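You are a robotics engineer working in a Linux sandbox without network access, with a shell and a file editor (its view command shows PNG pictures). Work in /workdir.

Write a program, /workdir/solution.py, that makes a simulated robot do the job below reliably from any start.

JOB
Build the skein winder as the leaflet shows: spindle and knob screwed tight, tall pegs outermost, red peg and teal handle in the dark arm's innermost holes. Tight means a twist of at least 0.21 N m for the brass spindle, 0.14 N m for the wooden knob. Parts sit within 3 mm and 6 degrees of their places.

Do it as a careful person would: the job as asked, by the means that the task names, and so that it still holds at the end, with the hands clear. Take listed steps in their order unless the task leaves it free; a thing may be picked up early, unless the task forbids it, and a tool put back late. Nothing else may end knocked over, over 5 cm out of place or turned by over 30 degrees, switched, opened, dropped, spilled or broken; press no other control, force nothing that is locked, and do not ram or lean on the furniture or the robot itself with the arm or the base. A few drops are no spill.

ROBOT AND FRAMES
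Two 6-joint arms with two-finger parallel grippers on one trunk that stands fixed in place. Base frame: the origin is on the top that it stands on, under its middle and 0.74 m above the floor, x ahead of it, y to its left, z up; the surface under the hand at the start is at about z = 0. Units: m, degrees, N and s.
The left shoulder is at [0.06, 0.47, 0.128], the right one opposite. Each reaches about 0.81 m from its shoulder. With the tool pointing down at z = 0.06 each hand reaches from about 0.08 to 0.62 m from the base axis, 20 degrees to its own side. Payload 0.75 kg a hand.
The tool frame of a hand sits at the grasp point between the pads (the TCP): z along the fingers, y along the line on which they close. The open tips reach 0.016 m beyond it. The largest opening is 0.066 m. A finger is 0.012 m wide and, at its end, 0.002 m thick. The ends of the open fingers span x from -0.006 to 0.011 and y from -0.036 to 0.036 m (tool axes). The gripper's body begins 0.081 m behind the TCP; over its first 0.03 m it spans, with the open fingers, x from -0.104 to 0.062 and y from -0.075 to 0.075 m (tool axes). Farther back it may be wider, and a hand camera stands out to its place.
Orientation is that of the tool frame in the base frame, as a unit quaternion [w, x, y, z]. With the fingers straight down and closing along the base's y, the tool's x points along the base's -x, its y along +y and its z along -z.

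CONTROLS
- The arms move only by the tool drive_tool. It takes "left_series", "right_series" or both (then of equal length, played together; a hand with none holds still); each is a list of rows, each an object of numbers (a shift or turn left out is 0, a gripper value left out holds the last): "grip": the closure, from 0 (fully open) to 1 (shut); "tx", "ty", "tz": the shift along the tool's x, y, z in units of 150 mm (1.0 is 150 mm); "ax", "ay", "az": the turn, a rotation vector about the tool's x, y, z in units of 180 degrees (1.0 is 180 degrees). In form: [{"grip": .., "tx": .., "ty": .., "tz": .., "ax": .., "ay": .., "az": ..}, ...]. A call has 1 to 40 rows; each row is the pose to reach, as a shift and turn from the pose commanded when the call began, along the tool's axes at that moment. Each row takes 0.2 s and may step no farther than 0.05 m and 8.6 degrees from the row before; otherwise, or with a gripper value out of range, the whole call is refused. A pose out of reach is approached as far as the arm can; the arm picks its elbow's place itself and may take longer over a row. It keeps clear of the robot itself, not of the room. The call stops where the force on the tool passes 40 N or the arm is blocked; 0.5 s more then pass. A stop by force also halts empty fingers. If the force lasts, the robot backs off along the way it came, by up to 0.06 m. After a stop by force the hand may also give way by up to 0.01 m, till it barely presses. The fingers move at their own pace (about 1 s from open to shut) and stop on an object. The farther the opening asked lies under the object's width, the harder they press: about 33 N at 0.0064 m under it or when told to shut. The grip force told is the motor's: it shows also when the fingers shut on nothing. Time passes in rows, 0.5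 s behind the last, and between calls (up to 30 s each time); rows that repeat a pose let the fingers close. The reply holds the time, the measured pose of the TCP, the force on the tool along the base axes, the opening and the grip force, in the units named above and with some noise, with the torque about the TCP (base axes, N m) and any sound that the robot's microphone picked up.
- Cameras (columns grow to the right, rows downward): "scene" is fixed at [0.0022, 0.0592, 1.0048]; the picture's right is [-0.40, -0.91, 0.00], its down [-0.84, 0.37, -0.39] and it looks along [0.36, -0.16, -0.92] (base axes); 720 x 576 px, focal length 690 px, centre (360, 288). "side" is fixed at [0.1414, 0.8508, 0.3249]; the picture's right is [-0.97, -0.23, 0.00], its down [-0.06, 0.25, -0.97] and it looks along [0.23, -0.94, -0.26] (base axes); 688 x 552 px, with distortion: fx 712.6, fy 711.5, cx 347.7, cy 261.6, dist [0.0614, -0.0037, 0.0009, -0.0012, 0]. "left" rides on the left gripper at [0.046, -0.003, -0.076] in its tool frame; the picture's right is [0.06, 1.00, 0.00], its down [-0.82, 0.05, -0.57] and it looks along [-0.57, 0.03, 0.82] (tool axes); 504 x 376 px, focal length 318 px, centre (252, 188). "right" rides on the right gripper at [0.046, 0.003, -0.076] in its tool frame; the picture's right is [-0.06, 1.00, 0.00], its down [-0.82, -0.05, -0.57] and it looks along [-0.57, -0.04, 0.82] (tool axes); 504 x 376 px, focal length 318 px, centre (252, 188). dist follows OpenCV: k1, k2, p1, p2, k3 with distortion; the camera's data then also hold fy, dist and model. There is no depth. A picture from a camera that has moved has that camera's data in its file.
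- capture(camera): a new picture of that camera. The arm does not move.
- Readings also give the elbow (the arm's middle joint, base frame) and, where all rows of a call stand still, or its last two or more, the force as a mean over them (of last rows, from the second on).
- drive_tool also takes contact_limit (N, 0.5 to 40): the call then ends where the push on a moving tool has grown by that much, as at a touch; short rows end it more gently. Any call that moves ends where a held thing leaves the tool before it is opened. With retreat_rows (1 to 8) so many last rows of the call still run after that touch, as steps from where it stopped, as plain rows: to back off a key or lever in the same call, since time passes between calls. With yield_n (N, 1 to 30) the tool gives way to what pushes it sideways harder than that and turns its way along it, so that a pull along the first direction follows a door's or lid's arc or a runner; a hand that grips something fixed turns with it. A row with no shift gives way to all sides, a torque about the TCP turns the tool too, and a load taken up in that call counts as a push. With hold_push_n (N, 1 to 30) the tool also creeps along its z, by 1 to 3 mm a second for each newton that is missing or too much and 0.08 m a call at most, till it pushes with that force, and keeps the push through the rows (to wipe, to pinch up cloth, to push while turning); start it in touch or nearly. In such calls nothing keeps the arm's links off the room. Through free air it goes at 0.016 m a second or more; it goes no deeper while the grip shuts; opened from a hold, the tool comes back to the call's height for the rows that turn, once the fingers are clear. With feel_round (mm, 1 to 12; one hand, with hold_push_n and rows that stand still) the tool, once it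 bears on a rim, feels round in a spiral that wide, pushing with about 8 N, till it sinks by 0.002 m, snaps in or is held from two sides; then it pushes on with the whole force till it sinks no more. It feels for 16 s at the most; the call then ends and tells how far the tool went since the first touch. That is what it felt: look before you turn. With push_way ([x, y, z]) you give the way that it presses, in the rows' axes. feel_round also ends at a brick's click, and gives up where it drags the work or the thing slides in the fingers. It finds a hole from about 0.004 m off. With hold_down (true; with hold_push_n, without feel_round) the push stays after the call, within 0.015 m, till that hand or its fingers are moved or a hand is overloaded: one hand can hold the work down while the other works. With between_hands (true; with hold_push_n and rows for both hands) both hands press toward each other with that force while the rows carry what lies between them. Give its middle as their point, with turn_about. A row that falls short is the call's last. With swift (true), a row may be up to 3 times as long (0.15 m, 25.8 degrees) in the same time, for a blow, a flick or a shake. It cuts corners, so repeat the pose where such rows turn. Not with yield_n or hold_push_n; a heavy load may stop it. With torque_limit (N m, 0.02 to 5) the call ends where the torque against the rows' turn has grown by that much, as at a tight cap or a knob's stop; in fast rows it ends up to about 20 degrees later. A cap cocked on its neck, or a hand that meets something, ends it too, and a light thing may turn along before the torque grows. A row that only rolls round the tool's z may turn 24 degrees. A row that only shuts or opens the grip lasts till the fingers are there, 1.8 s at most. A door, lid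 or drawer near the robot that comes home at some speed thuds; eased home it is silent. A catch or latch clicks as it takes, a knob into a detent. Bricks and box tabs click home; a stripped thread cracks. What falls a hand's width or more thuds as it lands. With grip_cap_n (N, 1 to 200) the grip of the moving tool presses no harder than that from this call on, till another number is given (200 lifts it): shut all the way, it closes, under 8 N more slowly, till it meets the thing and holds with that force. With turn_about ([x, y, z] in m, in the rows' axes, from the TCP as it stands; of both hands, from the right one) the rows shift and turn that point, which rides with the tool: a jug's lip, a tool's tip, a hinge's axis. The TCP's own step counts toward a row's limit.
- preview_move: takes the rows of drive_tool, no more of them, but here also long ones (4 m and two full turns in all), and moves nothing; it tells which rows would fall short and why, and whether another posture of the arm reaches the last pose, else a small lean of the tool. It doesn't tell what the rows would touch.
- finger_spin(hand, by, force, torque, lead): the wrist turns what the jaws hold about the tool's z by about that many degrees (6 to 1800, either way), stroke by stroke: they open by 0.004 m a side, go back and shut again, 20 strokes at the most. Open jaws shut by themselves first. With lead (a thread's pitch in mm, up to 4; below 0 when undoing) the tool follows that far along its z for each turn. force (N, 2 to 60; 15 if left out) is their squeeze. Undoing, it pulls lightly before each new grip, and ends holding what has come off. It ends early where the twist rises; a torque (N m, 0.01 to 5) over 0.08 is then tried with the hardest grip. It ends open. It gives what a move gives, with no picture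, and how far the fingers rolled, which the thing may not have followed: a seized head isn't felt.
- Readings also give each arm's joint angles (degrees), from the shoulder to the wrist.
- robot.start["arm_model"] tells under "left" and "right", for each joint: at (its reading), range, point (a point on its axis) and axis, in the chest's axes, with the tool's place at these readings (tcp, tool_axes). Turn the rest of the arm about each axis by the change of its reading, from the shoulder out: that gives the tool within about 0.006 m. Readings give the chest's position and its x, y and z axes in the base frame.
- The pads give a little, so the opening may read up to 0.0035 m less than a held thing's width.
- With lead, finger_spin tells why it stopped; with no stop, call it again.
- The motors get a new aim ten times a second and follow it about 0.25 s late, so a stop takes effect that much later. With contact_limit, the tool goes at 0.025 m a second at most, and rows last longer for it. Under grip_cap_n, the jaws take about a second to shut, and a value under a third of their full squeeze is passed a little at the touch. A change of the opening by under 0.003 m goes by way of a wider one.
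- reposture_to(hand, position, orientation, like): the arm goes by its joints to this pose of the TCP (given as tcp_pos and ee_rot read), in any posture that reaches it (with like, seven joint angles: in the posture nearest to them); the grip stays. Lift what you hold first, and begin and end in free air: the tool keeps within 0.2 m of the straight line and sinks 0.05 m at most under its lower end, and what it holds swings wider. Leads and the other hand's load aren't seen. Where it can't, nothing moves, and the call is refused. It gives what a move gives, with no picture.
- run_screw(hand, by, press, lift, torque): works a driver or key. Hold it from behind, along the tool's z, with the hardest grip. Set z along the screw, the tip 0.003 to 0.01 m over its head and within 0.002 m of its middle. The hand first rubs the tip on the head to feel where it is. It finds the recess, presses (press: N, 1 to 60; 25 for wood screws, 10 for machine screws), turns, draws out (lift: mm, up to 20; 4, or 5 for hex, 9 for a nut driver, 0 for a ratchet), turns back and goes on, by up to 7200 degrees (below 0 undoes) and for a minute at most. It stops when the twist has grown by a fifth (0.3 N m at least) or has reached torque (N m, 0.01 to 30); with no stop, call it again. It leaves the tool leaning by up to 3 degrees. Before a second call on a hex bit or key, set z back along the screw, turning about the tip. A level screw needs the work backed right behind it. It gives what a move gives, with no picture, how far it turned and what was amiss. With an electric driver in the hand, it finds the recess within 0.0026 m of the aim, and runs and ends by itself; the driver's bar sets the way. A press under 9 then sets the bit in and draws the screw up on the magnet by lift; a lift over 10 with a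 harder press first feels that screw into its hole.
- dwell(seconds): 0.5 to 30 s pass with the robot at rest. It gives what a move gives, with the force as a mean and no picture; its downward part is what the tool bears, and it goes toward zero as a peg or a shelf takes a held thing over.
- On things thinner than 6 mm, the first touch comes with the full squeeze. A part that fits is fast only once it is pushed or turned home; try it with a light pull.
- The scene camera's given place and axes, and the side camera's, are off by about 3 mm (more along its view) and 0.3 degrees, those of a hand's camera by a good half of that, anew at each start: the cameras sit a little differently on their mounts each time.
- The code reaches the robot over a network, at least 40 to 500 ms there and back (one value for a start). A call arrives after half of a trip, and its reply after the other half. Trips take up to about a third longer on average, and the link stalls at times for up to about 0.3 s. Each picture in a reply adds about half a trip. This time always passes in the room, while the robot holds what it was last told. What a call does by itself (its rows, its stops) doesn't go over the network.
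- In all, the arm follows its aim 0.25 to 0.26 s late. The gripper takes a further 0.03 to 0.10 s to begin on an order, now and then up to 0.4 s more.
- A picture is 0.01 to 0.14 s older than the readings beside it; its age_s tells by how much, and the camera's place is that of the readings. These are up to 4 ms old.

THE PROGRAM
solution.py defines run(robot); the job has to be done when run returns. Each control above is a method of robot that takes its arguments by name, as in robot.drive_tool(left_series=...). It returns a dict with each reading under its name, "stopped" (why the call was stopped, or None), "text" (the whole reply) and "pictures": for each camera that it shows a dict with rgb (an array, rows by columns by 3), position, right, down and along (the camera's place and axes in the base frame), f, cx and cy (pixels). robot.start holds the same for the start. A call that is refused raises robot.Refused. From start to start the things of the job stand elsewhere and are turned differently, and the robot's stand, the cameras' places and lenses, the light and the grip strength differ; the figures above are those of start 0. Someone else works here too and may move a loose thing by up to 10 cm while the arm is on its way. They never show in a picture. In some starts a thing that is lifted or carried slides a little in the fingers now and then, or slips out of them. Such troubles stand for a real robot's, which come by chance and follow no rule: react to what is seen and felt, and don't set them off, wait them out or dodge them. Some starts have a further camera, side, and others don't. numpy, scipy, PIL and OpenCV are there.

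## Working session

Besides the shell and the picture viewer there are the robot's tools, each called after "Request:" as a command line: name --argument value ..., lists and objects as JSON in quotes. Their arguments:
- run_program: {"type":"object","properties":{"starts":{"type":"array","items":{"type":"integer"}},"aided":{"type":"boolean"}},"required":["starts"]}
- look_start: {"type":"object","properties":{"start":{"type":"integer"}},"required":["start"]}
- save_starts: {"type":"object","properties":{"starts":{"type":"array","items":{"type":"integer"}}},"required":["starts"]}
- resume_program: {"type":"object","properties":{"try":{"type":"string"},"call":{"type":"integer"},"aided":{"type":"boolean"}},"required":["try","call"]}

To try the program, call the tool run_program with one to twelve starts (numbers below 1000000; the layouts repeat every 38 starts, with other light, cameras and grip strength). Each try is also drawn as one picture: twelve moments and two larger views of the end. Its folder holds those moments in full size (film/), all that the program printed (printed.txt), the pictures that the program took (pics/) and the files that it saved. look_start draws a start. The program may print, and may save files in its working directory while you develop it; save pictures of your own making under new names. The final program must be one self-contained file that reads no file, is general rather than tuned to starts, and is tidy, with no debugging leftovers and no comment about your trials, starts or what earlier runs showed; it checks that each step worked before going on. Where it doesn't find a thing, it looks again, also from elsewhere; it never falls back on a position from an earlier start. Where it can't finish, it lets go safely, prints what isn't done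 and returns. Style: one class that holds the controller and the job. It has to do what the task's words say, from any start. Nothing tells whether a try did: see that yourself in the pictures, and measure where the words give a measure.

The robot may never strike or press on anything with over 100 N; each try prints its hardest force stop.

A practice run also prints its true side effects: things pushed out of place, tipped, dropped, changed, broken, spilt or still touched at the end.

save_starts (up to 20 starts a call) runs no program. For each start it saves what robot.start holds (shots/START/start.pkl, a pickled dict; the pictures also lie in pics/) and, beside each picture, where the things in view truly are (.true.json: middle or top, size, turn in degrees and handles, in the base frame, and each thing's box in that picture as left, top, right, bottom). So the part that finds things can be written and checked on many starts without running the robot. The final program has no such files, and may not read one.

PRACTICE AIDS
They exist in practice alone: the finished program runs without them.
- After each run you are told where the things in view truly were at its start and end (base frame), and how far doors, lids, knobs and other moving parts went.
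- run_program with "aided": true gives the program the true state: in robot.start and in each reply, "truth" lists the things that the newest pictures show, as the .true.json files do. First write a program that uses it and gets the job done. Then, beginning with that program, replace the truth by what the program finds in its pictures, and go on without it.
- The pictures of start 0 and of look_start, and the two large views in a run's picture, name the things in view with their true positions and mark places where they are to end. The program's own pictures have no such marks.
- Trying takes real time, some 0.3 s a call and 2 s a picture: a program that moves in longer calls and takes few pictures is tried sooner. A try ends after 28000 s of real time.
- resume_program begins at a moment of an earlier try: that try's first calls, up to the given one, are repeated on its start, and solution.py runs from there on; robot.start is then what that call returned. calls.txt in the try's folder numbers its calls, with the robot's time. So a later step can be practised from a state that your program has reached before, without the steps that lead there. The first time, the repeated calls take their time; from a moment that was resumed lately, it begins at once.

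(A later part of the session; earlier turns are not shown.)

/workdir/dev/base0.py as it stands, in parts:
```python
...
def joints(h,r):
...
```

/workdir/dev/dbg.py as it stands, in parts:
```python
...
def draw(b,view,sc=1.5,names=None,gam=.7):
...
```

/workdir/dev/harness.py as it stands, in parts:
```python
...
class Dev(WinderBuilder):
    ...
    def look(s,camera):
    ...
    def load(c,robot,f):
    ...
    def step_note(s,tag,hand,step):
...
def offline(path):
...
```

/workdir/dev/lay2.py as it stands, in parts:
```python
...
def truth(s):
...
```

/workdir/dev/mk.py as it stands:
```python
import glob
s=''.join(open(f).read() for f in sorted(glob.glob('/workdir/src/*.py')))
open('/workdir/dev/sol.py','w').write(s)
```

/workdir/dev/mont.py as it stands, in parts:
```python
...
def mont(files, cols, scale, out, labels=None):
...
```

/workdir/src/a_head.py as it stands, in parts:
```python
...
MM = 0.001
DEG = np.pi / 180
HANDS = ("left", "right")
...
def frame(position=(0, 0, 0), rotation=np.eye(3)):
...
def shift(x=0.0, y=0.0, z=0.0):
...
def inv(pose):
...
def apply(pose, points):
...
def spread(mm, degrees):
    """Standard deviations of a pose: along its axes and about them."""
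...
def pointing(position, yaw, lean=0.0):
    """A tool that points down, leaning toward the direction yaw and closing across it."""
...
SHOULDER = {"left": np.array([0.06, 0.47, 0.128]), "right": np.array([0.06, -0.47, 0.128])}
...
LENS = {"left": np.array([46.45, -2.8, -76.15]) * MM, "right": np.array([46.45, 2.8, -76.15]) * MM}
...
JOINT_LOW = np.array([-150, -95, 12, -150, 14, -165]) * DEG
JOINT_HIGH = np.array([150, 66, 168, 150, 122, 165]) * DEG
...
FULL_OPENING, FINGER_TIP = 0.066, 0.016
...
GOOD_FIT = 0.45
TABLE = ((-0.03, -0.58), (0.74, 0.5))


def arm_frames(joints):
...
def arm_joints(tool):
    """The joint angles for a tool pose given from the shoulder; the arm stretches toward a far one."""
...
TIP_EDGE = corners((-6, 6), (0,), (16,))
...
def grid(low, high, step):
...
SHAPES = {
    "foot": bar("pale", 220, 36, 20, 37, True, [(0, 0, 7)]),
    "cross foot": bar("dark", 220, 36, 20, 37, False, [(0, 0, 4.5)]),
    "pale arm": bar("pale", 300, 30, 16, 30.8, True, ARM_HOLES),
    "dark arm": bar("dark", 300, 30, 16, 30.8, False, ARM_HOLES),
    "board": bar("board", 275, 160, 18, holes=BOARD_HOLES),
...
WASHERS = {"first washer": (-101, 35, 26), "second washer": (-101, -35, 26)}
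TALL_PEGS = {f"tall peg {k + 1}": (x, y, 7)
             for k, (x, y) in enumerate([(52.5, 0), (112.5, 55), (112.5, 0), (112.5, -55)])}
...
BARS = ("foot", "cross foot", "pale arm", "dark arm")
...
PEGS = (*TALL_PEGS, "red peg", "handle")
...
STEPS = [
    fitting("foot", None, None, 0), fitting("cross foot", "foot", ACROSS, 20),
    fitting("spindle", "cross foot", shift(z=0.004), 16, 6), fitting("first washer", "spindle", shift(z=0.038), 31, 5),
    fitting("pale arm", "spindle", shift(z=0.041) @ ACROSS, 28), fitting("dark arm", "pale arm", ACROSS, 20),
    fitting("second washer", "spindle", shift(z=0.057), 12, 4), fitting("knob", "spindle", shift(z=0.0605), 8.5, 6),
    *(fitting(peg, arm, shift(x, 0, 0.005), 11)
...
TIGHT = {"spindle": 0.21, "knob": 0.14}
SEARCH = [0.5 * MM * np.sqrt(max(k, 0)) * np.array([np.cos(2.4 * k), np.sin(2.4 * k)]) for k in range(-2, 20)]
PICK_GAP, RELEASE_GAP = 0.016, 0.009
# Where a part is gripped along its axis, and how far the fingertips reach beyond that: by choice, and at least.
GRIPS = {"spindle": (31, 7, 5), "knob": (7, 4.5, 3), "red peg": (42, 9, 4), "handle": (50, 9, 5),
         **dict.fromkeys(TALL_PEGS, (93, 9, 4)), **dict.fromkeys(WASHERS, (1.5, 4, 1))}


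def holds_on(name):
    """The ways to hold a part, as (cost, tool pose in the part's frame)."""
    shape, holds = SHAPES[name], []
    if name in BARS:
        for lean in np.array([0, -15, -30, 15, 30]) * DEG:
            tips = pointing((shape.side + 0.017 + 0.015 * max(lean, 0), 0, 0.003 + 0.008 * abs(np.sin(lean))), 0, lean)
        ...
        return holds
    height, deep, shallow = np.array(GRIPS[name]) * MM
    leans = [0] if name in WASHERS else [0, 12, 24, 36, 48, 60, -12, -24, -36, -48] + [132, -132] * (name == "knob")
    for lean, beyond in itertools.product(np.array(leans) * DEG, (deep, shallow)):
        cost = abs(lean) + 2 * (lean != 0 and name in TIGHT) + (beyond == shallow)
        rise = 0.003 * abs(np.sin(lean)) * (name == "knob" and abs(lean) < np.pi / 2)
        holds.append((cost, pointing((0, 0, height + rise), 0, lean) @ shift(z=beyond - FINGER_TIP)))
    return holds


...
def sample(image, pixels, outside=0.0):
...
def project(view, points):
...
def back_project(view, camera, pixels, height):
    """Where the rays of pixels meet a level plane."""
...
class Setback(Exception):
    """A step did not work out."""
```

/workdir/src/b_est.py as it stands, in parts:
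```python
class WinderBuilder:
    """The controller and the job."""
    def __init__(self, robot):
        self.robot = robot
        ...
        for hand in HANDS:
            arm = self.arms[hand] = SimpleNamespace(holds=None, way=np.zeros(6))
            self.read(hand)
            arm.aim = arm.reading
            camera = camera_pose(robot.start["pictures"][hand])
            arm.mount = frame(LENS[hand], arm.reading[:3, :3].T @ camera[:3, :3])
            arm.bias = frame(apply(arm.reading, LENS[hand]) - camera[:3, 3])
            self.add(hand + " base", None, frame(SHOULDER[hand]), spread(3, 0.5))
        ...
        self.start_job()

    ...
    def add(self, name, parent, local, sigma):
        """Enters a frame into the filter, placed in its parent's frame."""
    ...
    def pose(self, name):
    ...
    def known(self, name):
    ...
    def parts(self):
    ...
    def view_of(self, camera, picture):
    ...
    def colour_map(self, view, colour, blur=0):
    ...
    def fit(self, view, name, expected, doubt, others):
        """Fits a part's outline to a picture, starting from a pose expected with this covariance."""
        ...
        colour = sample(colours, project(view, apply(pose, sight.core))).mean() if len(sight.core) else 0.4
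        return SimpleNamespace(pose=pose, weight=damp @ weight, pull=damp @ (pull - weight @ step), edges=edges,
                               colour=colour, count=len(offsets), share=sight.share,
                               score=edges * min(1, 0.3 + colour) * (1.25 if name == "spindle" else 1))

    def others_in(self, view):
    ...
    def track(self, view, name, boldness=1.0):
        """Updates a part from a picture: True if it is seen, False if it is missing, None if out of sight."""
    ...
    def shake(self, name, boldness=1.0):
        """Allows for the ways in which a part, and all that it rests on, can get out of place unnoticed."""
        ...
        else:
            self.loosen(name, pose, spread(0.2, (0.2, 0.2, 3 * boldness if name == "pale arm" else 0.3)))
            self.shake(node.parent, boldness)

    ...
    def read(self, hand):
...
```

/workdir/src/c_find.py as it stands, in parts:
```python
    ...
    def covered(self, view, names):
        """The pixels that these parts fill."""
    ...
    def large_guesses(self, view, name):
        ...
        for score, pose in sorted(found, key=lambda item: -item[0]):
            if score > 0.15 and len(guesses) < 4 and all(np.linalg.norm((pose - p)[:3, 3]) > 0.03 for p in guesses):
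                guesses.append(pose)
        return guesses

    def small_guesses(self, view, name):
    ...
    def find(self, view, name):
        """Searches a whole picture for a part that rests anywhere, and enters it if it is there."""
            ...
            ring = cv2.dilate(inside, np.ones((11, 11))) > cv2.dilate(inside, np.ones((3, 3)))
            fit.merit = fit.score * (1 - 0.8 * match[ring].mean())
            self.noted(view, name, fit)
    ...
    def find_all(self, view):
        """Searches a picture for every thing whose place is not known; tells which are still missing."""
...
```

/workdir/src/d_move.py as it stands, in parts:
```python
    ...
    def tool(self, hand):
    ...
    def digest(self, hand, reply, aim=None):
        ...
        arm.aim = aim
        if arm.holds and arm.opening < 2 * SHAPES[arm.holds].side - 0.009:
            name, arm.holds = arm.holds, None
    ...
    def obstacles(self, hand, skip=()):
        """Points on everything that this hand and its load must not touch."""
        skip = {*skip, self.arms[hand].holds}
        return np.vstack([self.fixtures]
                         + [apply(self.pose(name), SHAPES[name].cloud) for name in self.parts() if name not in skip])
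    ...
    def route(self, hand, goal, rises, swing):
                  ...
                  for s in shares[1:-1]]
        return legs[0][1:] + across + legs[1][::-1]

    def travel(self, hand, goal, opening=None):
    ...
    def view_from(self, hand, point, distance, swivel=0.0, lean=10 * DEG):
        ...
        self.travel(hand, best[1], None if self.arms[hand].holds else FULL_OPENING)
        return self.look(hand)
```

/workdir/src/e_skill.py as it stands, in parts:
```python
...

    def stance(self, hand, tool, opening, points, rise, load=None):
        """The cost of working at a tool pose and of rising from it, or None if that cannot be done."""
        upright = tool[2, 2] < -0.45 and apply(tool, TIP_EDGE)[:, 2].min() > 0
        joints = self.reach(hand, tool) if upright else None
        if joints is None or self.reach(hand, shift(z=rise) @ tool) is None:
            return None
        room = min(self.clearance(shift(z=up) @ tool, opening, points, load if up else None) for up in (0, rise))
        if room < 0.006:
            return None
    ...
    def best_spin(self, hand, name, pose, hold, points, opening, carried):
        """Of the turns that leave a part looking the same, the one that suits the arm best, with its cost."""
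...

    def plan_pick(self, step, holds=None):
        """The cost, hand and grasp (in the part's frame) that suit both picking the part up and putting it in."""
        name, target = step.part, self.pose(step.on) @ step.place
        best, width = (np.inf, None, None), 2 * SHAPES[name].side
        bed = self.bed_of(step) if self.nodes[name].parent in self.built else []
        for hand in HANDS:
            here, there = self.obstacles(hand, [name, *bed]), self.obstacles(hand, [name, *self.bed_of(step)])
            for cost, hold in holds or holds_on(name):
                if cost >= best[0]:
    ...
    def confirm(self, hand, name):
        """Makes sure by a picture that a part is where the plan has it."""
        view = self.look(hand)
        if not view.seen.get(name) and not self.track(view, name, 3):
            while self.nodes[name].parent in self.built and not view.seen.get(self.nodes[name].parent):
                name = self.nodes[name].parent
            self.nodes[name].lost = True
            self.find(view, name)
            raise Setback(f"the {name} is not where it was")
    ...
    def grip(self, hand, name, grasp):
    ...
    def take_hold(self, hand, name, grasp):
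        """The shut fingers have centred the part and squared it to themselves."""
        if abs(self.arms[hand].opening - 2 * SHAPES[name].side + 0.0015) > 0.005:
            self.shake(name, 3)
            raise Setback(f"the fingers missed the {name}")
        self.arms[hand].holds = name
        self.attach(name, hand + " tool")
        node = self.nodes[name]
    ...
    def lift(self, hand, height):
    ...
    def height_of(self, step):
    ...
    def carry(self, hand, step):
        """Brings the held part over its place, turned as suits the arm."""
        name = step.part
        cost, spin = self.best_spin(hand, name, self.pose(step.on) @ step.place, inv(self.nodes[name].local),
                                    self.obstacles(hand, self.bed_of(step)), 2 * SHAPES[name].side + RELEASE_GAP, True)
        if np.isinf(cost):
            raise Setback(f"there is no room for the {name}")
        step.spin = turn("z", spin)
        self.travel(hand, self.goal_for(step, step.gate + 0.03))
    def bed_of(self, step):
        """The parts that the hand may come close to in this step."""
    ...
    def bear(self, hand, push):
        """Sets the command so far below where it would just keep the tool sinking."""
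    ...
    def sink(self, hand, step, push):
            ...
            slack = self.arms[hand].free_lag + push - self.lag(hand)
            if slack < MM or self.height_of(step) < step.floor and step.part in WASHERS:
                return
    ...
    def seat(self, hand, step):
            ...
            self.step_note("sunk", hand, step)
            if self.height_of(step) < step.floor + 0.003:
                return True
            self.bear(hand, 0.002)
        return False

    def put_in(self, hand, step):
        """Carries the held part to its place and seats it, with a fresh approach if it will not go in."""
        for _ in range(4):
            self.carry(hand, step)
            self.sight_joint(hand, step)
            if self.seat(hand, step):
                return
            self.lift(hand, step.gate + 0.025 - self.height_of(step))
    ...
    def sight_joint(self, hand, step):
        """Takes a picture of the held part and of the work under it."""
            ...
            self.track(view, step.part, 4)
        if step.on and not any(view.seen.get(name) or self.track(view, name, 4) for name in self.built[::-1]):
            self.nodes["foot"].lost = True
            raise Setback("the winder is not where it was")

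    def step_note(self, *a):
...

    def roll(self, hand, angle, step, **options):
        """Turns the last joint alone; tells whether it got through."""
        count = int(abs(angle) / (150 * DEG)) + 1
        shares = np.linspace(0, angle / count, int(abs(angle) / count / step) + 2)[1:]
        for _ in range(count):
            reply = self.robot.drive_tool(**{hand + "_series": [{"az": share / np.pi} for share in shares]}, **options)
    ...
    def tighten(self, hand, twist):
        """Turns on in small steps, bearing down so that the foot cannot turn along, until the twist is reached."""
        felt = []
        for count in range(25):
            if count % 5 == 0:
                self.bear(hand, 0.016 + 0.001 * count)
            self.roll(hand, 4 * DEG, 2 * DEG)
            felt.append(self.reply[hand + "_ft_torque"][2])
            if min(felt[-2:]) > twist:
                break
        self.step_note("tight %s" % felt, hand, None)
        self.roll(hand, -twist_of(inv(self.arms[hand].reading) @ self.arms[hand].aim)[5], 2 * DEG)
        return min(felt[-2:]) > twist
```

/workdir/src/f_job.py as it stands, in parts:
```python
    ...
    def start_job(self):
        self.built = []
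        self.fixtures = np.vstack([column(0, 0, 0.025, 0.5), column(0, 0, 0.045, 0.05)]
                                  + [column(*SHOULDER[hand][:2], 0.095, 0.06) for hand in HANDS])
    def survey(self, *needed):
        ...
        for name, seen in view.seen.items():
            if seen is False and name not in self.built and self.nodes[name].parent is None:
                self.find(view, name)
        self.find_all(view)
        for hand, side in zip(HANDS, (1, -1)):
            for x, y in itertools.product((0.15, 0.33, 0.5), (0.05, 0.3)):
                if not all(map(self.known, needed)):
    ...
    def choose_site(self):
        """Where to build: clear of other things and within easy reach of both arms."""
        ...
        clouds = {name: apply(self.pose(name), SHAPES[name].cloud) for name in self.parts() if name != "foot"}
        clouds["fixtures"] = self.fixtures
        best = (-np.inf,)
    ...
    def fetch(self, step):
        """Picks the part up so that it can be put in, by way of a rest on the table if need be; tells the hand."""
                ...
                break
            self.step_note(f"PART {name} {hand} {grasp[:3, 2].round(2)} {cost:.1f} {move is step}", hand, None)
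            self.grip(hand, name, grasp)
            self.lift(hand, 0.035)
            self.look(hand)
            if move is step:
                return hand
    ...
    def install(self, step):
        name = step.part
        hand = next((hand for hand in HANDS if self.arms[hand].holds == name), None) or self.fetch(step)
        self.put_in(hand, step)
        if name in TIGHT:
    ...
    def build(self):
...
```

View /workdir/dev/v.png

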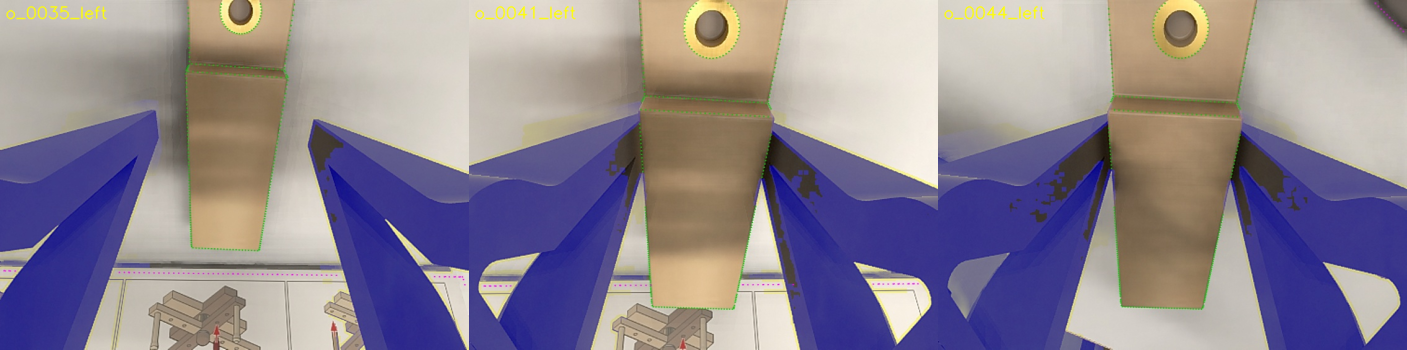

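```bash
cd /workdir; dev/sm 025_start4 0 70 | cut -c1-400; cat runs/025_*/calls.log | grep -v -E '^([0-9]+ |left_|right_|chest|(left|right) joints allow)' | sed -E 's/[-0-9.]+/N/g' | sort | uniq -c | sort -rn | cut -c1-200 | head -20
cd /workdir/src && python3 - <<'EOF'
def sub(f, a, b, n=1):
    s=open(f).read(); assert s.count(a)>=1, (f,a); open(f,'w').write(s.replace(a,b) if n==0 else s.replace(a,b,n))
sub('a_head.py','''GRIPS = {"spindle": (31, 7, 5), "knob": (7, 4.5, 3), "red peg": (42, 9, 4), "handle": (50, 9, 5),
         **dict.fromkeys(TALL_PEGS, (93, 9, 4)), **dict.fromkeys(WASHERS, (1.5, 4, 1))}
''','''GRIPS = {"spindle": [(31, 7, 5)], "knob": [(7, 4.5, 3)], "red peg": [(42, 9, 4)], "handle": [(50, 9, 5)],
         **dict.fromkeys(TALL_PEGS, [(52, 7, 3), (93, 9, 4)]), **dict.fromkeys(WASHERS, [(1.5, 4, 1)])}
''')
sub('a_head.py','''    height, deep, shallow = np.array(GRIPS[name]) * MM
''','')
sub('a_head.py','''    for lean, beyond in itertools.product(np.array(leans) * DEG, (deep, shallow)):
        cost = abs(lean) + 2 * (lean != 0 and name in TIGHT) + (beyond == shallow)
        rise = 0.003 * abs(np.sin(lean)) * (name == "knob" and abs(lean) < np.pi / 2)
        holds.append((cost, pointing((0, 0, height + rise), 0, lean) @ shift(z=beyond - FINGER_TIP)))
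    return holds
''','''    for lean, (height, *depths) in itertools.product(np.array(leans) * DEG, np.array(GRIPS[name]) * MM):
        rise = 0.003 * abs(np.sin(lean)) * (name == "knob" and abs(lean) < np.pi / 2)
        for shallow, beyond in enumerate(depths):
            hold = pointing((0, 0, height + rise), 0, lean) @ shift(z=beyond - FINGER_TIP)
            x, _, z = inv(hold)[:3, 3] - LENS["right"]
            unseen = np.clip(2 - np.arctan2(-x, z) / (5 * DEG), 0, 2)
            holds.append((abs(lean) + 2 * (lean != 0 and name in TIGHT) + shallow + unseen + 4 * height, hold))
    return holds
''')
sub('a_head.py','''shift(z=0.0605), 8.5, 6)''','''shift(z=0.061), 8, 6)''')
sub('a_head.py','''shift(z=0.038), 31, 5)''','''shift(z=0.038), 31, 4)''')
sub('b_est.py','''        return SimpleNamespace(pose=pose, weight=damp @ weight, pull=damp @ (pull - weight @ step), edges=edges,
                               colour=colour, count=len(offsets), share=sight.share,
                               score=edges * min(1, 0.3 + colour) * (1.25 if name == "spindle" else 1))
''','''        edges *= 1.25 if name == "spindle" else 1
        return SimpleNamespace(pose=pose, weight=damp @ weight, pull=damp @ (pull - weight @ step), edges=edges,
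                               colour=colour, count=len(offsets), share=sight.share,
                               score=edges * min(1, 0.65 + colour))
''')
sub('c_find.py','''fit.merit = fit.score * (1''','''fit.merit = fit.edges * min(1, 0.3 + fit.colour) * (1''')
sub('b_est.py','''spread(0.2, (0.2, 0.2, 3 * boldness if name == "pale arm" else 0.3)))''','''spread(0.2, np.array([1, 1, 3]) * boldness if name == "pale arm" else 0.25))''')
sub('b_est.py','''arm = self.arms[hand] = SimpleNamespace(holds=None, way=np.zeros(6))''','''arm = self.arms[hand] = SimpleNamespace(holds=None, held_width=0.0, free_lag=0.0, way=np.zeros(6))''')
sub('d_move.py','''arm.opening < 2 * SHAPES[arm.holds].side - 0.009:''','''arm.opening < arm.held_width - 0.007:''')
sub('d_move.py','''        return legs[0][1:] + across + legs[1][::-1]
''','''        ends = np.array([legs[0][0], legs[1][0]])
        return np.clip(legs[0][1:] + across + legs[1][::-1], np.minimum(JOINT_LOW, ends.min(0)),
                       np.maximum(JOINT_HIGH, ends.max(0)))
''')
sub('e_skill.py','''    def stance(self, hand, tool, opening, points, rise, load=None):
        """The cost of working at a tool pose and of rising from it, or None if that cannot be done."""
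        upright = tool[2, 2] < -0.45 and apply(tool, TIP_EDGE)[:, 2].min() > 0
''','''    def stance(self, hand, tool, opening, points, rise, load=None):
        """The cost of working at a tool pose and of rising from it, or None if that cannot be done."""
        leeway = 0.008 if self.arms[hand].holds else 0
        upright = tool[2, 2] < -0.45 and apply(tool, TIP_EDGE)[:, 2].min() > -leeway
''')
sub('e_skill.py','''        if room < 0.006:''','''        if room < 0.006 - leeway:''')
sub('e_skill.py','''        best, width = (np.inf, None, None), 2 * SHAPES[name].side
''','''        best, width = (np.inf, None, None), 2 * SHAPES[name].side
        if hand := self.holder_of(name):
            cost = self.spin_for(hand, step)[0]
            return best if np.isinf(cost) else (cost, hand, None)
''')
sub('e_skill.py','''    def plan_pick(self, step''','''    def spin_for(self, hand, step):
        """The best turn of the held part at its place, with its cost."""
        name, points = step.part, self.obstacles(hand, self.bed_of(step))
        return self.best_spin(hand, name, self.pose(step.on) @ step.place, inv(self.nodes[name].local), points,
                              2 * SHAPES[name].side + RELEASE_GAP, True)

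    def holder_of(self, name):
        return next((hand for hand in HANDS if self.arms[hand].holds == name), None)

    def plan_pick(self, step''')
sub('e_skill.py','''        name = step.part
        cost, spin = self.best_spin(hand, name, self.pose(step.on) @ step.place, inv(self.nodes[name].local),
                                    self.obstacles(hand, self.bed_of(step)), 2 * SHAPES[name].side + RELEASE_GAP, True)
        if np.isinf(cost):
            raise Setback(f"there is no room for the {name}")
''','''        cost, spin = self.spin_for(hand, step)
        if np.isinf(cost):
            raise Setback(f"there is no room for the {step.part}")
''')
sub('e_skill.py','''        if abs(self.arms[hand].opening - 2 * SHAPES[name].side + 0.0015) > 0.005:
            self.shake(name, 3)
            raise Setback(f"the fingers missed the {name}")
        self.arms[hand].holds = name
''','''        arm = self.arms[hand]
        if not -0.0075 < arm.opening - 2 * SHAPES[name].side < 0.003:
            self.shake(name, 3)
            raise Setback(f"the fingers missed the {name}")
        arm.holds, arm.held_width = name, arm.opening
''')
sub('e_skill.py','''self.height_of(step) < step.floor and step.part in WASHERS:''','''self.height_of(step) < step.floor - 0.005:''')
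sub('e_skill.py','''        self.look(hand)
        for spot in SEARCH''','''        self.sight_joint(hand, step)
        for spot in SEARCH''')
sub('e_skill.py','''            if self.height_of(step) < step.floor + 0.003:
                return True
            self.bear(hand, 0.002)
        return False
''','''            self.bear(hand, 0.002)
            if step.part in PEGS:
                self.shake(step.on, 2)
            self.sight_joint(hand, step)
            self.step_note("seen", hand, step)
            aside = np.hypot(*(self.pose(step.part) - self.pose(step.on) @ step.place)[:2, 3])
            if self.height_of(step) < step.floor + 0.004 and (aside < 1.5 * MM or step.part != "knob"):
                return True
        return False
''')
sub('e_skill.py','''        if step.on and not any(view.seen.get(name) or self.track(view, name, 4) for name in self.built[::-1]):
            self.nodes["foot"].lost = True
            raise Setback("the winder is not where it was")
''','''        bars = [name for name in self.built[::-1] if name in BARS and view.seen.get(name) is not None]
        if step.on and bars and not any(view.seen[name] or self.track(view, name, 4) for name in bars):
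            raise Setback("the winder is not where it was")
''')
sub('e_skill.py','''        for _ in range(4):
            self.carry(hand, step)''','''        for _ in range(2):
            self.carry(hand, step)''')
sub('e_skill.py','''        view = self.look(hand)
        if not view.seen.get(name) and not self.track(view, name, 3):
            while self.nodes[name].parent in self.built and not view.seen.get(self.nodes[name].parent):
                name = self.nodes[name].parent
            self.nodes[name].lost = True
''','''        view = self.look(hand)
        if not view.seen.get(name) and not self.track(view, name, 3):
            self.nodes[name].lost = True
''')
sub('e_skill.py','''    def roll(self, hand, angle, step, **options):''','''    def roll(self, hand, angle, step, rest=0, **options):''')
sub('e_skill.py','''        shares = np.linspace(0, angle / count, int(abs(angle) / count / step) + 2)[1:]
''','''        shares = np.pad(np.linspace(0, angle / count, int(abs(angle) / count / step) + 2)[1:], (0, rest), "edge")
''')
sub('e_skill.py','''            self.roll(hand, 4 * DEG, 2 * DEG)
            felt.append(self.reply[hand + "_ft_torque"][2])
            if min(felt[-2:]) > twist:
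                break
        self.step_note("tight %s" % felt, hand, None)
''','''            self.roll(hand, 4 * DEG, 2 * DEG, rest=4)
            felt.append(self.reply[hand + "_ft_torque"][2])
            lags.append("%.2f/%.1f" % (felt[-1], (arm_joints(inv(frame(SHOULDER[hand])) @ self.arms[hand].aim)[5] - self.arms[hand].joints[5]) / DEG))
            if min(felt[-2:]) > twist:
                break
        self.step_note("tight %s" % " ".join(lags), hand, None)
''')
sub('e_skill.py','''        felt = []
''','''        felt, lags = [0], []
''')
sub('f_job.py','''            self.grip(hand, name, grasp)
            self.lift(hand, 0.035)
            self.look(hand)
            if move''','''            if grasp is not None:
                self.grip(hand, name, grasp)
                self.lift(hand, 0.035)
                self.look(hand)
            if move''')
sub('f_job.py','''{grasp[:3, 2].round(2)} {cost''','''{grasp is not None and (np.arccos(-grasp[2, 2]) / DEG * np.sign(-grasp[2, 0])).round()} z{grasp is not None and grasp[2, 3].round(3)} {cost''')
sub('f_job.py','''        hand = next((hand for hand in HANDS if self.arms[hand].holds == name), None) or self.fetch(step)
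''','''        hand = self.fetch(step)
''')
sub('f_job.py','''            if seen is False and name not in self.built and self.nodes[name].parent is None:''','''            if seen is False and self.nodes[name].parent is None:''')
EOF
cd /workdir/dev; python3 mk.py; sed -i 's/s\/sunk\/S\/;/s\/sunk\/S\/; s\/seen\/L\/;/' sm; cd ..; cat > solution.py <<'EOF'
import sys; sys.path.insert(0,'/workdir/dev')
from harness import *
@guarded
def run(b):
    b.build()
EOF
python3 - <<'EOF'
import sys; sys.path.insert(0,'/workdir/dev')
from harness import *
b=offline('/workdir/runs/024_start4/state_exc.pkl')
for n in b.nodes.values(): n.lost=False
STEPS[0].place=b.choose_site()
for s in STEPS:
    t=time.time(); c,h,g=b.plan_pick(s); print(s.part,h,round(c,2),g is not None and (g[:3,2].round(2),g[2,3].round(3)),'%.1fs'%(time.time()-t))
    b.add(s.part,s.on,s.place,spread(.3,.3)); b.built.append(s.part)
EOF
```

```text
== /workdir/runs/025_start4/

35 PART foot right [-0. 0. -1.] 0.6 True  | 59 T -1.3 -0.3 z6.8 r0 1 -0 l-3/0 F1 | 63 S -0.7 -1.8 z0.1 r0 0 -0 l8/0 F10 | 68 released -0.4 -1.2 z0.0 r0 0 -0 l-14/0 F-4 | 68 DONE foot t=144 | 
68 PART cross foot left [ 0. 0. -1.] 0.7 True  | 
     21 stops so far: N, the hardest at N N
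      5 right hand out of reach, approached as far as the arm can: row N (row N: joint N at its end (N is at the shoulder); short by N m and N degrees)
      3 stopped in row N (right hand): the torque grew by the amount asked; the commanded pose is now the measured one
      2 stopped in row N (left hand): the torque grew by the amount asked; the commanded pose is now the measured one
      1 stopped in row N (right hand): the force on the tool passed its limit at N N (the readings are from after the stop); the commanded pose is now the measured one
foot right 0.78 (array([-0.,  0., -1.]), np.float64(0.019)) 0.0s
cross foot left 0.59 (array([ 0.,  0., -1.]), np.float64(0.019)) 0.0s
spindle left 0.18 (array([ 0., -0., -1.]), np.float64(0.04)) 0.1s
first washer right 1.39 (array([ 0.,  0., -1.]), np.float64(0.014)) 0.0s
pale arm left 0.26 (array([ 0.,  0., -1.]), np.float64(0.019)) 0.0s
dark arm left 0.4 (array([ 0.,  0., -1.]), np.float64(0.019)) 0.0s
second washer right 1.35 (array([ 0.,  0., -1.]), np.float64(0.014)) 0.0s
knob right 0.46 (array([ 0.,  0., -1.]), np.float64(0.018)) 0.2s
tall peg 1 right 0.41 (array([ 0.,  0., -1.]), np.float64(0.1)) 0.3s
tall peg 2 right 0.65 (array([ 0.,  0., -1.]), np.float64(0.061)) 0.5s
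tall peg 3 right 1.04 (array([ 0.05, -0.2 , -0.98]), np.float64(0.061)) 0.7s
tall peg 4 right 0.26 (array([ 0.,  0., -1.]), np.float64(0.061)) 0.2s
red peg right 0.41 (array([ 0.,  0., -1.]), np.float64(0.049)) 0.3s
handle right 1.22 (array([ 0.,  0., -1.]), np.float64(0.057)) 0.9s
```

```bash
cd /workdir/dev; cat lay2.py | head -20; python3 - <<'EOF'
import sys; sys.path.insert(0,'/workdir/dev')
from lay2 import truth
for st,n in ((7,'spindle'),(9,'spindle'),(34,'spindle'),(3,'handle'),(19,'red'),(2,'knob'),(6,'knob')):
    print(st,[t for t in truth(st) if n in t['name']])
import collections
S=collections.defaultdict(set)
for st in range(38):
    for t in truth(st):
        if not any(k in t['name'] for k in ('foot','washer','arm','peg','handle','spindle','knob')): S[t['name']].add((round(t['centre'][0],2),round(t['centre'][1],2),tuple(t['size'])))
for k,v in S.items():
    v=list(v); print(k,len(v),min(a[0] for a in v),max(a[0] for a in v),min(a[1] for a in v),max(a[1] for a in v),v[0][2])
EOF
```

```text
import json,pickle,numpy as np
def truth(s):
    T={}
    import glob
    for f in glob.glob(f'/workdir/shots/{s}/pics/*.true.json'):
        for t in json.load(open(f))['things']:
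            T[(t['name'],tuple(t['centre']))]=t
    return list(T.values())
if __name__=='__main__':
  for s in range(38):
    T=truth(s)
    out=[]
    for n in ['red peg','teal handle','brass spindle','wooden knob']:
        for t in T:
            if t['name']==n: out.append(f"{n[:5]} {t['centre'][0]:.2f},{t['centre'][1]:.2f} z{t['foot_top_z'][0]*1000:.0f}-{t['foot_top_z'][1]*1000:.0f} t{t['tilt']}")
    odd=[(t['name'],t['tilt']) for t in T if t['tilt']>0 and t['name'] not in ['red peg','teal handle','brass spindle','wooden knob']]
    pb=[(t['centre'][:2],t['yaw']) for t in T if t['name']=='peg board']
    print(s,' | '.join(out),odd,pb)
  names={}
  for s in range(38):
7 [{'name': 'brass spindle', 'centre': [0.298, -0.421, 0.014], 'size': [0.028, 0.027, 0.069], 'yaw': 179.0, 'tilt': 90, 'foot_top_z': [-0.005, 0.032]}]
9 [{'name': 'brass spindle', 'centre': [0.287, -0.079, 0.014], 'size': [0.028, 0.027, 0.069], 'yaw': 170.0, 'tilt': 90, 'foot_top_z': [-0.006, 0.033]}]
34 [{'name': 'brass spindle', 'centre': [0.26, -0.404, 0.014], 'size': [0.028, 0.027, 0.069], 'yaw': 169.0, 'tilt': 90, 'foot_top_z': [-0.005, 0.032]}]
3 [{'name': 'teal handle', 'centre': [0.289, -0.021, 0.011], 'size': [0.024, 0.024, 0.067], 'yaw': -4.0, 'tilt': 82, 'foot_top_z': [-0.008, 0.03]}]
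19 [{'name': 'red peg', 'centre': [0.257, -0.415, 0.007], 'size': [0.018, 0.018, 0.048], 'yaw': 34.0, 'tilt': 86, 'foot_top_z': [-0.006, 0.02]}]
2 [{'name': 'wooden knob', 'centre': [0.189, -0.377, 0.01], 'size': [0.03, 0.03, 0.02], 'yaw': 55.0, 'tilt': 180, 'foot_top_z': [0.0, 0.02]}]
6 [{'name': 'wooden knob', 'centre': [0.374, -0.242, 0.028], 'size': [0.03, 0.03, 0.02], 'yaw': 133.0, 'tilt': 0, 'foot_top_z': [0.018, 0.038]}]
skein winder leaflet 10 0.59 0.65 -0.11 0.01 (0.42, 0.193, 0.265)
yellow bird 5 0.34 0.39 0.4 0.5 (0.048, 0.012, 0.069)
slotted arch 5 0.39 0.44 0.38 0.48 (0.1, 0.004, 0.053)
enamel mug 1 0.67 0.67 -0.5 -0.5 (0.118, 0.086, 0.08)
glue bottle 1 0.69 0.69 -0.37 -0.37 (0.066, 0.042, 0.175)
```

```bash
cd /workdir/src && cat >> c_find.py <<'EOF'

    def map_clutter(self, view):
        """Points on the things that are no part of the job: each as tall as the scene picture allows."""
        grey = cv2.GaussianBlur(view.tone[..., 0], (0, 0), 1.2)
        marked = (cv2.morphologyEx(grey, cv2.MORPH_GRADIENT, np.ones((3, 3))) > 0.09)
        marked = (marked | (self.colour_map(view, "table") < 0.3)).astype(np.uint8)
        explained = self.covered(view, self.parts()) | view.blind.astype(np.uint8)
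        marked[cv2.dilate(explained, np.ones((13, 13))) > 0] = 0
        for operation, size in ((cv2.MORPH_CLOSE, 21), (cv2.MORPH_OPEN, 13)):
            marked = cv2.morphologyEx(marked, operation, cv2.getStructuringElement(cv2.MORPH_ELLIPSE, (size, size)))
        points = grid((0.1, -0.56, 0), (0.74, 0.56, 0), 0.012)[:, None] + np.outer(np.arange(10) * 0.02, [0, 0, 1])
        pixels = np.clip(project(view, apply(inv(self.pose("scene")), points)), 0, view.size - 1)
        filled = np.logical_and.accumulate(sample(marked, pixels) > 0, 1)
        self.clutter = points[filled & (points[..., 2] < np.where(points[..., 0] > 0.6, 0.19, 0.07))]
EOF
python3 - <<'EOF'
def sub(f, a, b, n=1):
    s=open(f).read(); assert s.count(a)>=1, (f,a); open(f,'w').write(s.replace(a,b) if n==0 else s.replace(a,b,n))
sub('d_move.py','np.vstack([self.fixtures]','np.vstack([self.fixtures, self.clutter]')
sub('f_job.py','''        self.built = []
''','''        self.built, self.clutter = [], np.zeros((0, 3))
''')
sub('f_job.py','''        self.find_all(view)
        for hand, side''','''        self.find_all(view)
        self.map_clutter(view)
        for hand, side''')
sub('f_job.py','''clouds["fixtures"] = self.fixtures''','''clouds["fixtures"] = np.vstack([self.fixtures, self.clutter])''')
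EOF
cd ../dev; python3 mk.py; cat > t8.py <<'EOF'
from dbg import *
import glob
from mont import mont
ims=[]
for d in sys.argv[1:]:
    d=glob.glob(f'../runs/{d}')[0]; st=int(d.split('start')[-1])
    class R: start=pickle.load(open(f'../shots/{st}/start.pkl','rb'))
    b=WinderBuilder(R); f=sorted(glob.glob(d+'/pics/*_scene.png'))[1]
    pic=dict(R.start['pictures']['scene']); pic['rgb']=cv2.imread(f)[...,::-1]
    v=b.view_of('scene',pic); b.find_all(v); b.map_clutter(v); v.seen={n:True for n in SHAPES}
    im=draw(b,v,1)
    for p,u in zip(b.clutter,project(v,apply(inv(b.pose('scene')),b.clutter))): cv2.circle(im,tuple(u.round().astype(int).tolist()),1,(0,0,255) if p[2]==0 else (0,255,255),-1)
    ims.append(im); print(st,len(b.clutter),[n for n in SHAPES if not b.known(n)])
mont(ims,3,.68,'v.png')
EOF
python3 t8.py 025_start0 025_start5 025_start8 016_start19 016_start2 016_start7
```

```text
0 2149 []
5 2078 []
8 2736 []
19 2005 []
2 2369 []
7 1769 []
```

View /workdir/dev/v.png

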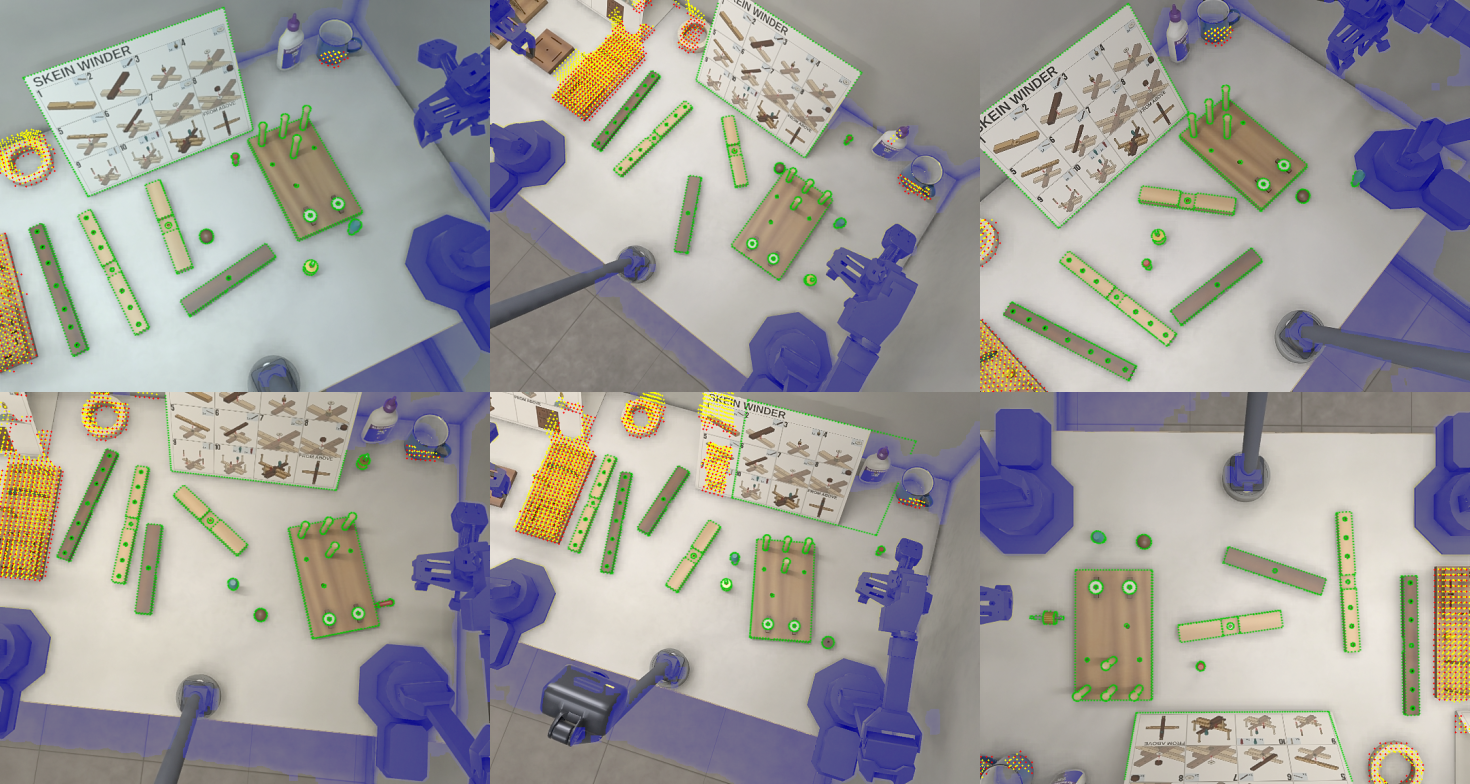

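```bash
cd /workdir/src && python3 - <<'EOF'
def sub(f, a, b, n=1):
    s=open(f).read(); assert s.count(a)>=1, (f,a); open(f,'w').write(s.replace(a,b) if n==0 else s.replace(a,b,n))
sub('c_find.py','''        explained = self.covered(view, self.parts()) | view.blind.astype(np.uint8)
''','''        pixels = np.argwhere(view.blind)
        robot = pixels[back_project(view, self.pose("scene"), pixels[:, ::-1], 0)[:, 0] < BACK_OF_TABLE]
        explained = self.covered(view, self.parts())
        explained[tuple(robot.T)] = 1
''')
sub('c_find.py','points[..., 0] > 0.6,','points[..., 0] > BACK_OF_TABLE,')
sub('a_head.py','''TABLE = ((-0.03, -0.58), (0.74, 0.5))
''','''TABLE = ((-0.03, -0.58), (0.74, 0.5))
BACK_OF_TABLE = 0.6
''')
EOF
cd ../dev; python3 mk.py; cat > t9.py <<'EOF'
from dbg import *
from lay2 import truth
class T(WinderBuilder):
    def start_job(s): s.fits=[]
    def noted(s,view,name,fit): s.fits.append(fit)
for st in [int(a) for a in sys.argv[1:]] or range(38):
    class R: start=pickle.load(open(f'../shots/{st}/start.pkl','rb'))
    b=T(R); v=b.view_of('scene',R.start['pictures']['scene']); ok=b.find(v,'leaflet')
    F=sorted([f for f in b.fits if f],key=lambda f:-f.merit)
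    print(st,ok,' '.join('(%.2f,%.2f e%.2f m%.2f)'%(*(b.pose('scene')@f.pose)[:2,3],f.edges,f.merit) for f in F[:2]),[t['centre'][1] for t in truth(st) if 'leaf' in t['name']][:1],end=' | ' if st%2==0 else '\n')
EOF
python3 t9.py
```

```text
0 True (0.61,0.01 e0.91 m0.66) (0.61,0.12 e0.66 m0.39) [0.009] | 1 True (0.64,-0.02 e0.95 m0.68) (0.64,-0.02 e0.81 m0.56) [-0.023]
2 True (0.59,-0.10 e0.94 m0.73) (0.59,-0.12 e0.80 m0.65) [-0.107] | 3 True (0.63,-0.08 e0.96 m0.72) (0.61,-0.19 e0.64 m0.50) []
4 True (0.62,-0.03 e0.90 m0.62) (0.62,-0.03 e0.90 m0.61) [-0.033] | 5 True (0.62,0.01 e0.78 m0.51) (0.62,-0.10 e0.57 m0.43) []
6 True (0.58,-0.07 e0.93 m0.64) (0.58,-0.18 e0.59 m0.42) [] | 7 True (0.57,-0.03 e0.86 m0.43) (0.57,-0.10 e0.48 m0.32) []
8 True (0.62,-0.04 e0.88 m0.58) (0.62,-0.12 e0.50 m0.35) [] | 9 True (0.57,-0.01 e0.88 m0.55) (0.57,-0.01 e0.87 m0.55) []
10 True (0.57,-0.03 e0.71 m0.50) (0.58,-0.03 e0.51 m0.41) [] | 11 True (0.62,0.01 e0.93 m0.57) (0.62,-0.08 e0.50 m0.37) []
12 True (0.61,-0.05 e0.93 m0.62) (0.61,-0.26 e0.65 m0.48) [] | 13 True (0.58,-0.03 e0.93 m0.69) (0.58,-0.14 e0.60 m0.42) []
14 True (0.62,-0.01 e0.90 m0.57) (0.60,-0.13 e0.59 m0.43) [-0.012] | 15 True (0.59,-0.10 e0.90 m0.74) (0.34,0.19 e0.08 m0.07) []
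16 True (0.63,-0.02 e0.86 m0.62) (0.63,-0.02 e0.86 m0.62) [-0.023] | 17 True (0.61,-0.04 e0.94 m0.60) (0.61,-0.25 e0.61 m0.49) [-0.031]
18 True (0.56,-0.02 e0.80 m0.42) (0.56,-0.13 e0.59 m0.42) [] | 19 True (0.62,-0.08 e0.88 m0.53) (0.62,-0.08 e0.87 m0.53) []
20 True (0.57,-0.03 e0.87 m0.60) (0.57,-0.03 e0.87 m0.60) [-0.033] | 21 True (0.62,-0.02 e0.94 m0.66) (0.62,-0.02 e0.94 m0.66) []
22 True (0.62,-0.08 e0.96 m0.77) (0.62,-0.08 e0.96 m0.77) [] | 23 True (0.56,-0.08 e0.95 m0.71) (0.56,-0.08 e0.95 m0.71) []
24 True (0.61,-0.05 e0.93 m0.66) (0.61,-0.16 e0.70 m0.53) [] | 25 True (0.62,-0.02 e0.93 m0.64) (0.71,-0.01 e0.56 m0.39) [-0.023]
26 True (0.64,-0.06 e0.93 m0.59) (0.64,-0.06 e0.93 m0.58) [-0.058] | 27 False (0.61,-0.13 e0.48 m0.35) (0.60,-0.25 e0.41 m0.35) [-0.042]
28 True (0.57,-0.04 e0.95 m0.68) (0.57,-0.15 e0.61 m0.48) [] | 29 True (0.57,-0.07 e0.95 m0.66) (0.58,-0.18 e0.73 m0.51) []
30 True (0.53,-0.09 e0.95 m0.68) (0.54,-0.20 e0.62 m0.45) [] | 31 True (0.63,-0.08 e0.96 m0.72) (0.63,-0.19 e0.62 m0.41) []
32 True (0.63,-0.09 e0.95 m0.68) (0.63,-0.09 e0.95 m0.68) [] | 33 True (0.63,-0.08 e0.93 m0.63) (0.63,-0.19 e0.65 m0.47) []
34 True (0.58,-0.03 e0.96 m0.66) (0.58,-0.14 e0.62 m0.46) [] | 35 True (0.62,-0.08 e0.90 m0.69) (0.62,-0.19 e0.62 m0.44) []
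36 False (0.66,0.16 e0.50 m0.39) (0.62,-0.06 e0.42 m0.35) [-0.062] | 37 True (0.62,-0.02 e0.93 m0.67) (0.62,-0.14 e0.59 m0.47) []
```

```bash
cd /workdir/src && python3 - <<'EOF'
def sub(f, a, b, n=1):
    s=open(f).read(); assert s.count(a)>=1, (f,a); open(f,'w').write(s.replace(a,b) if n==0 else s.replace(a,b,n))
sub('c_find.py','''            fit.merit = fit.edges * min(1, 0.3 + fit.colour) * (1 - 0.8 * match[ring].mean())
''','''            likeness = min(1, 0.3 + fit.colour) * (1 - 0.8 * match[ring].mean())
            fit.merit = fit.edges * (fit.edges if name == "leaflet" else likeness)
''')
sub('c_find.py','''            if score > 0.15 and len(guesses) < 4 and all(np.linalg.norm((pose - p)[:3, 3]) > 0.03 for p in guesses):
                guesses.append(pose)
        return guesses
''','''            if score > 0.1 and all(np.linalg.norm((pose - other)[:3, 3]) > 0.025 for other in guesses):
                guesses.append(pose)
        return guesses[:16 if sheet else 4]
''')
sub('a_head.py','BACK_OF_TABLE = 0.6','BACK_OF_TABLE = 0.56')
EOF
cd ../dev; python3 mk.py; python3 t9.py 2 5 7 10 18 27 36; python3 t8.py 025_start0 025_start5 025_start8 016_start19 016_start2 016_start3
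```

```text
2 True (0.63,-0.13 e0.81 m0.65) (0.61,-0.13 e0.80 m0.65) [-0.107] | 5 True (0.62,0.01 e0.79 m0.63) (0.62,0.01 e0.78 m0.61) []
7 True (0.57,-0.03 e0.86 m0.74) (0.57,-0.03 e0.86 m0.74) []
10 False (0.55,0.08 e0.53 m0.28) (0.57,-0.03 e0.51 m0.26) [] | 18 True (0.56,-0.02 e0.89 m0.80) (0.56,-0.02 e0.80 m0.63) [] | 27 True (0.72,-0.08 e0.73 m0.53) (0.62,-0.16 e0.58 m0.34) [-0.042]
36 False (0.66,0.16 e0.50 m0.25) (0.61,-0.06 e0.47 m0.22) [-0.062] | 0 3093 []
5 3077 []
8 3794 []
19 3069 []
2 2833 []
3 3060 []
```

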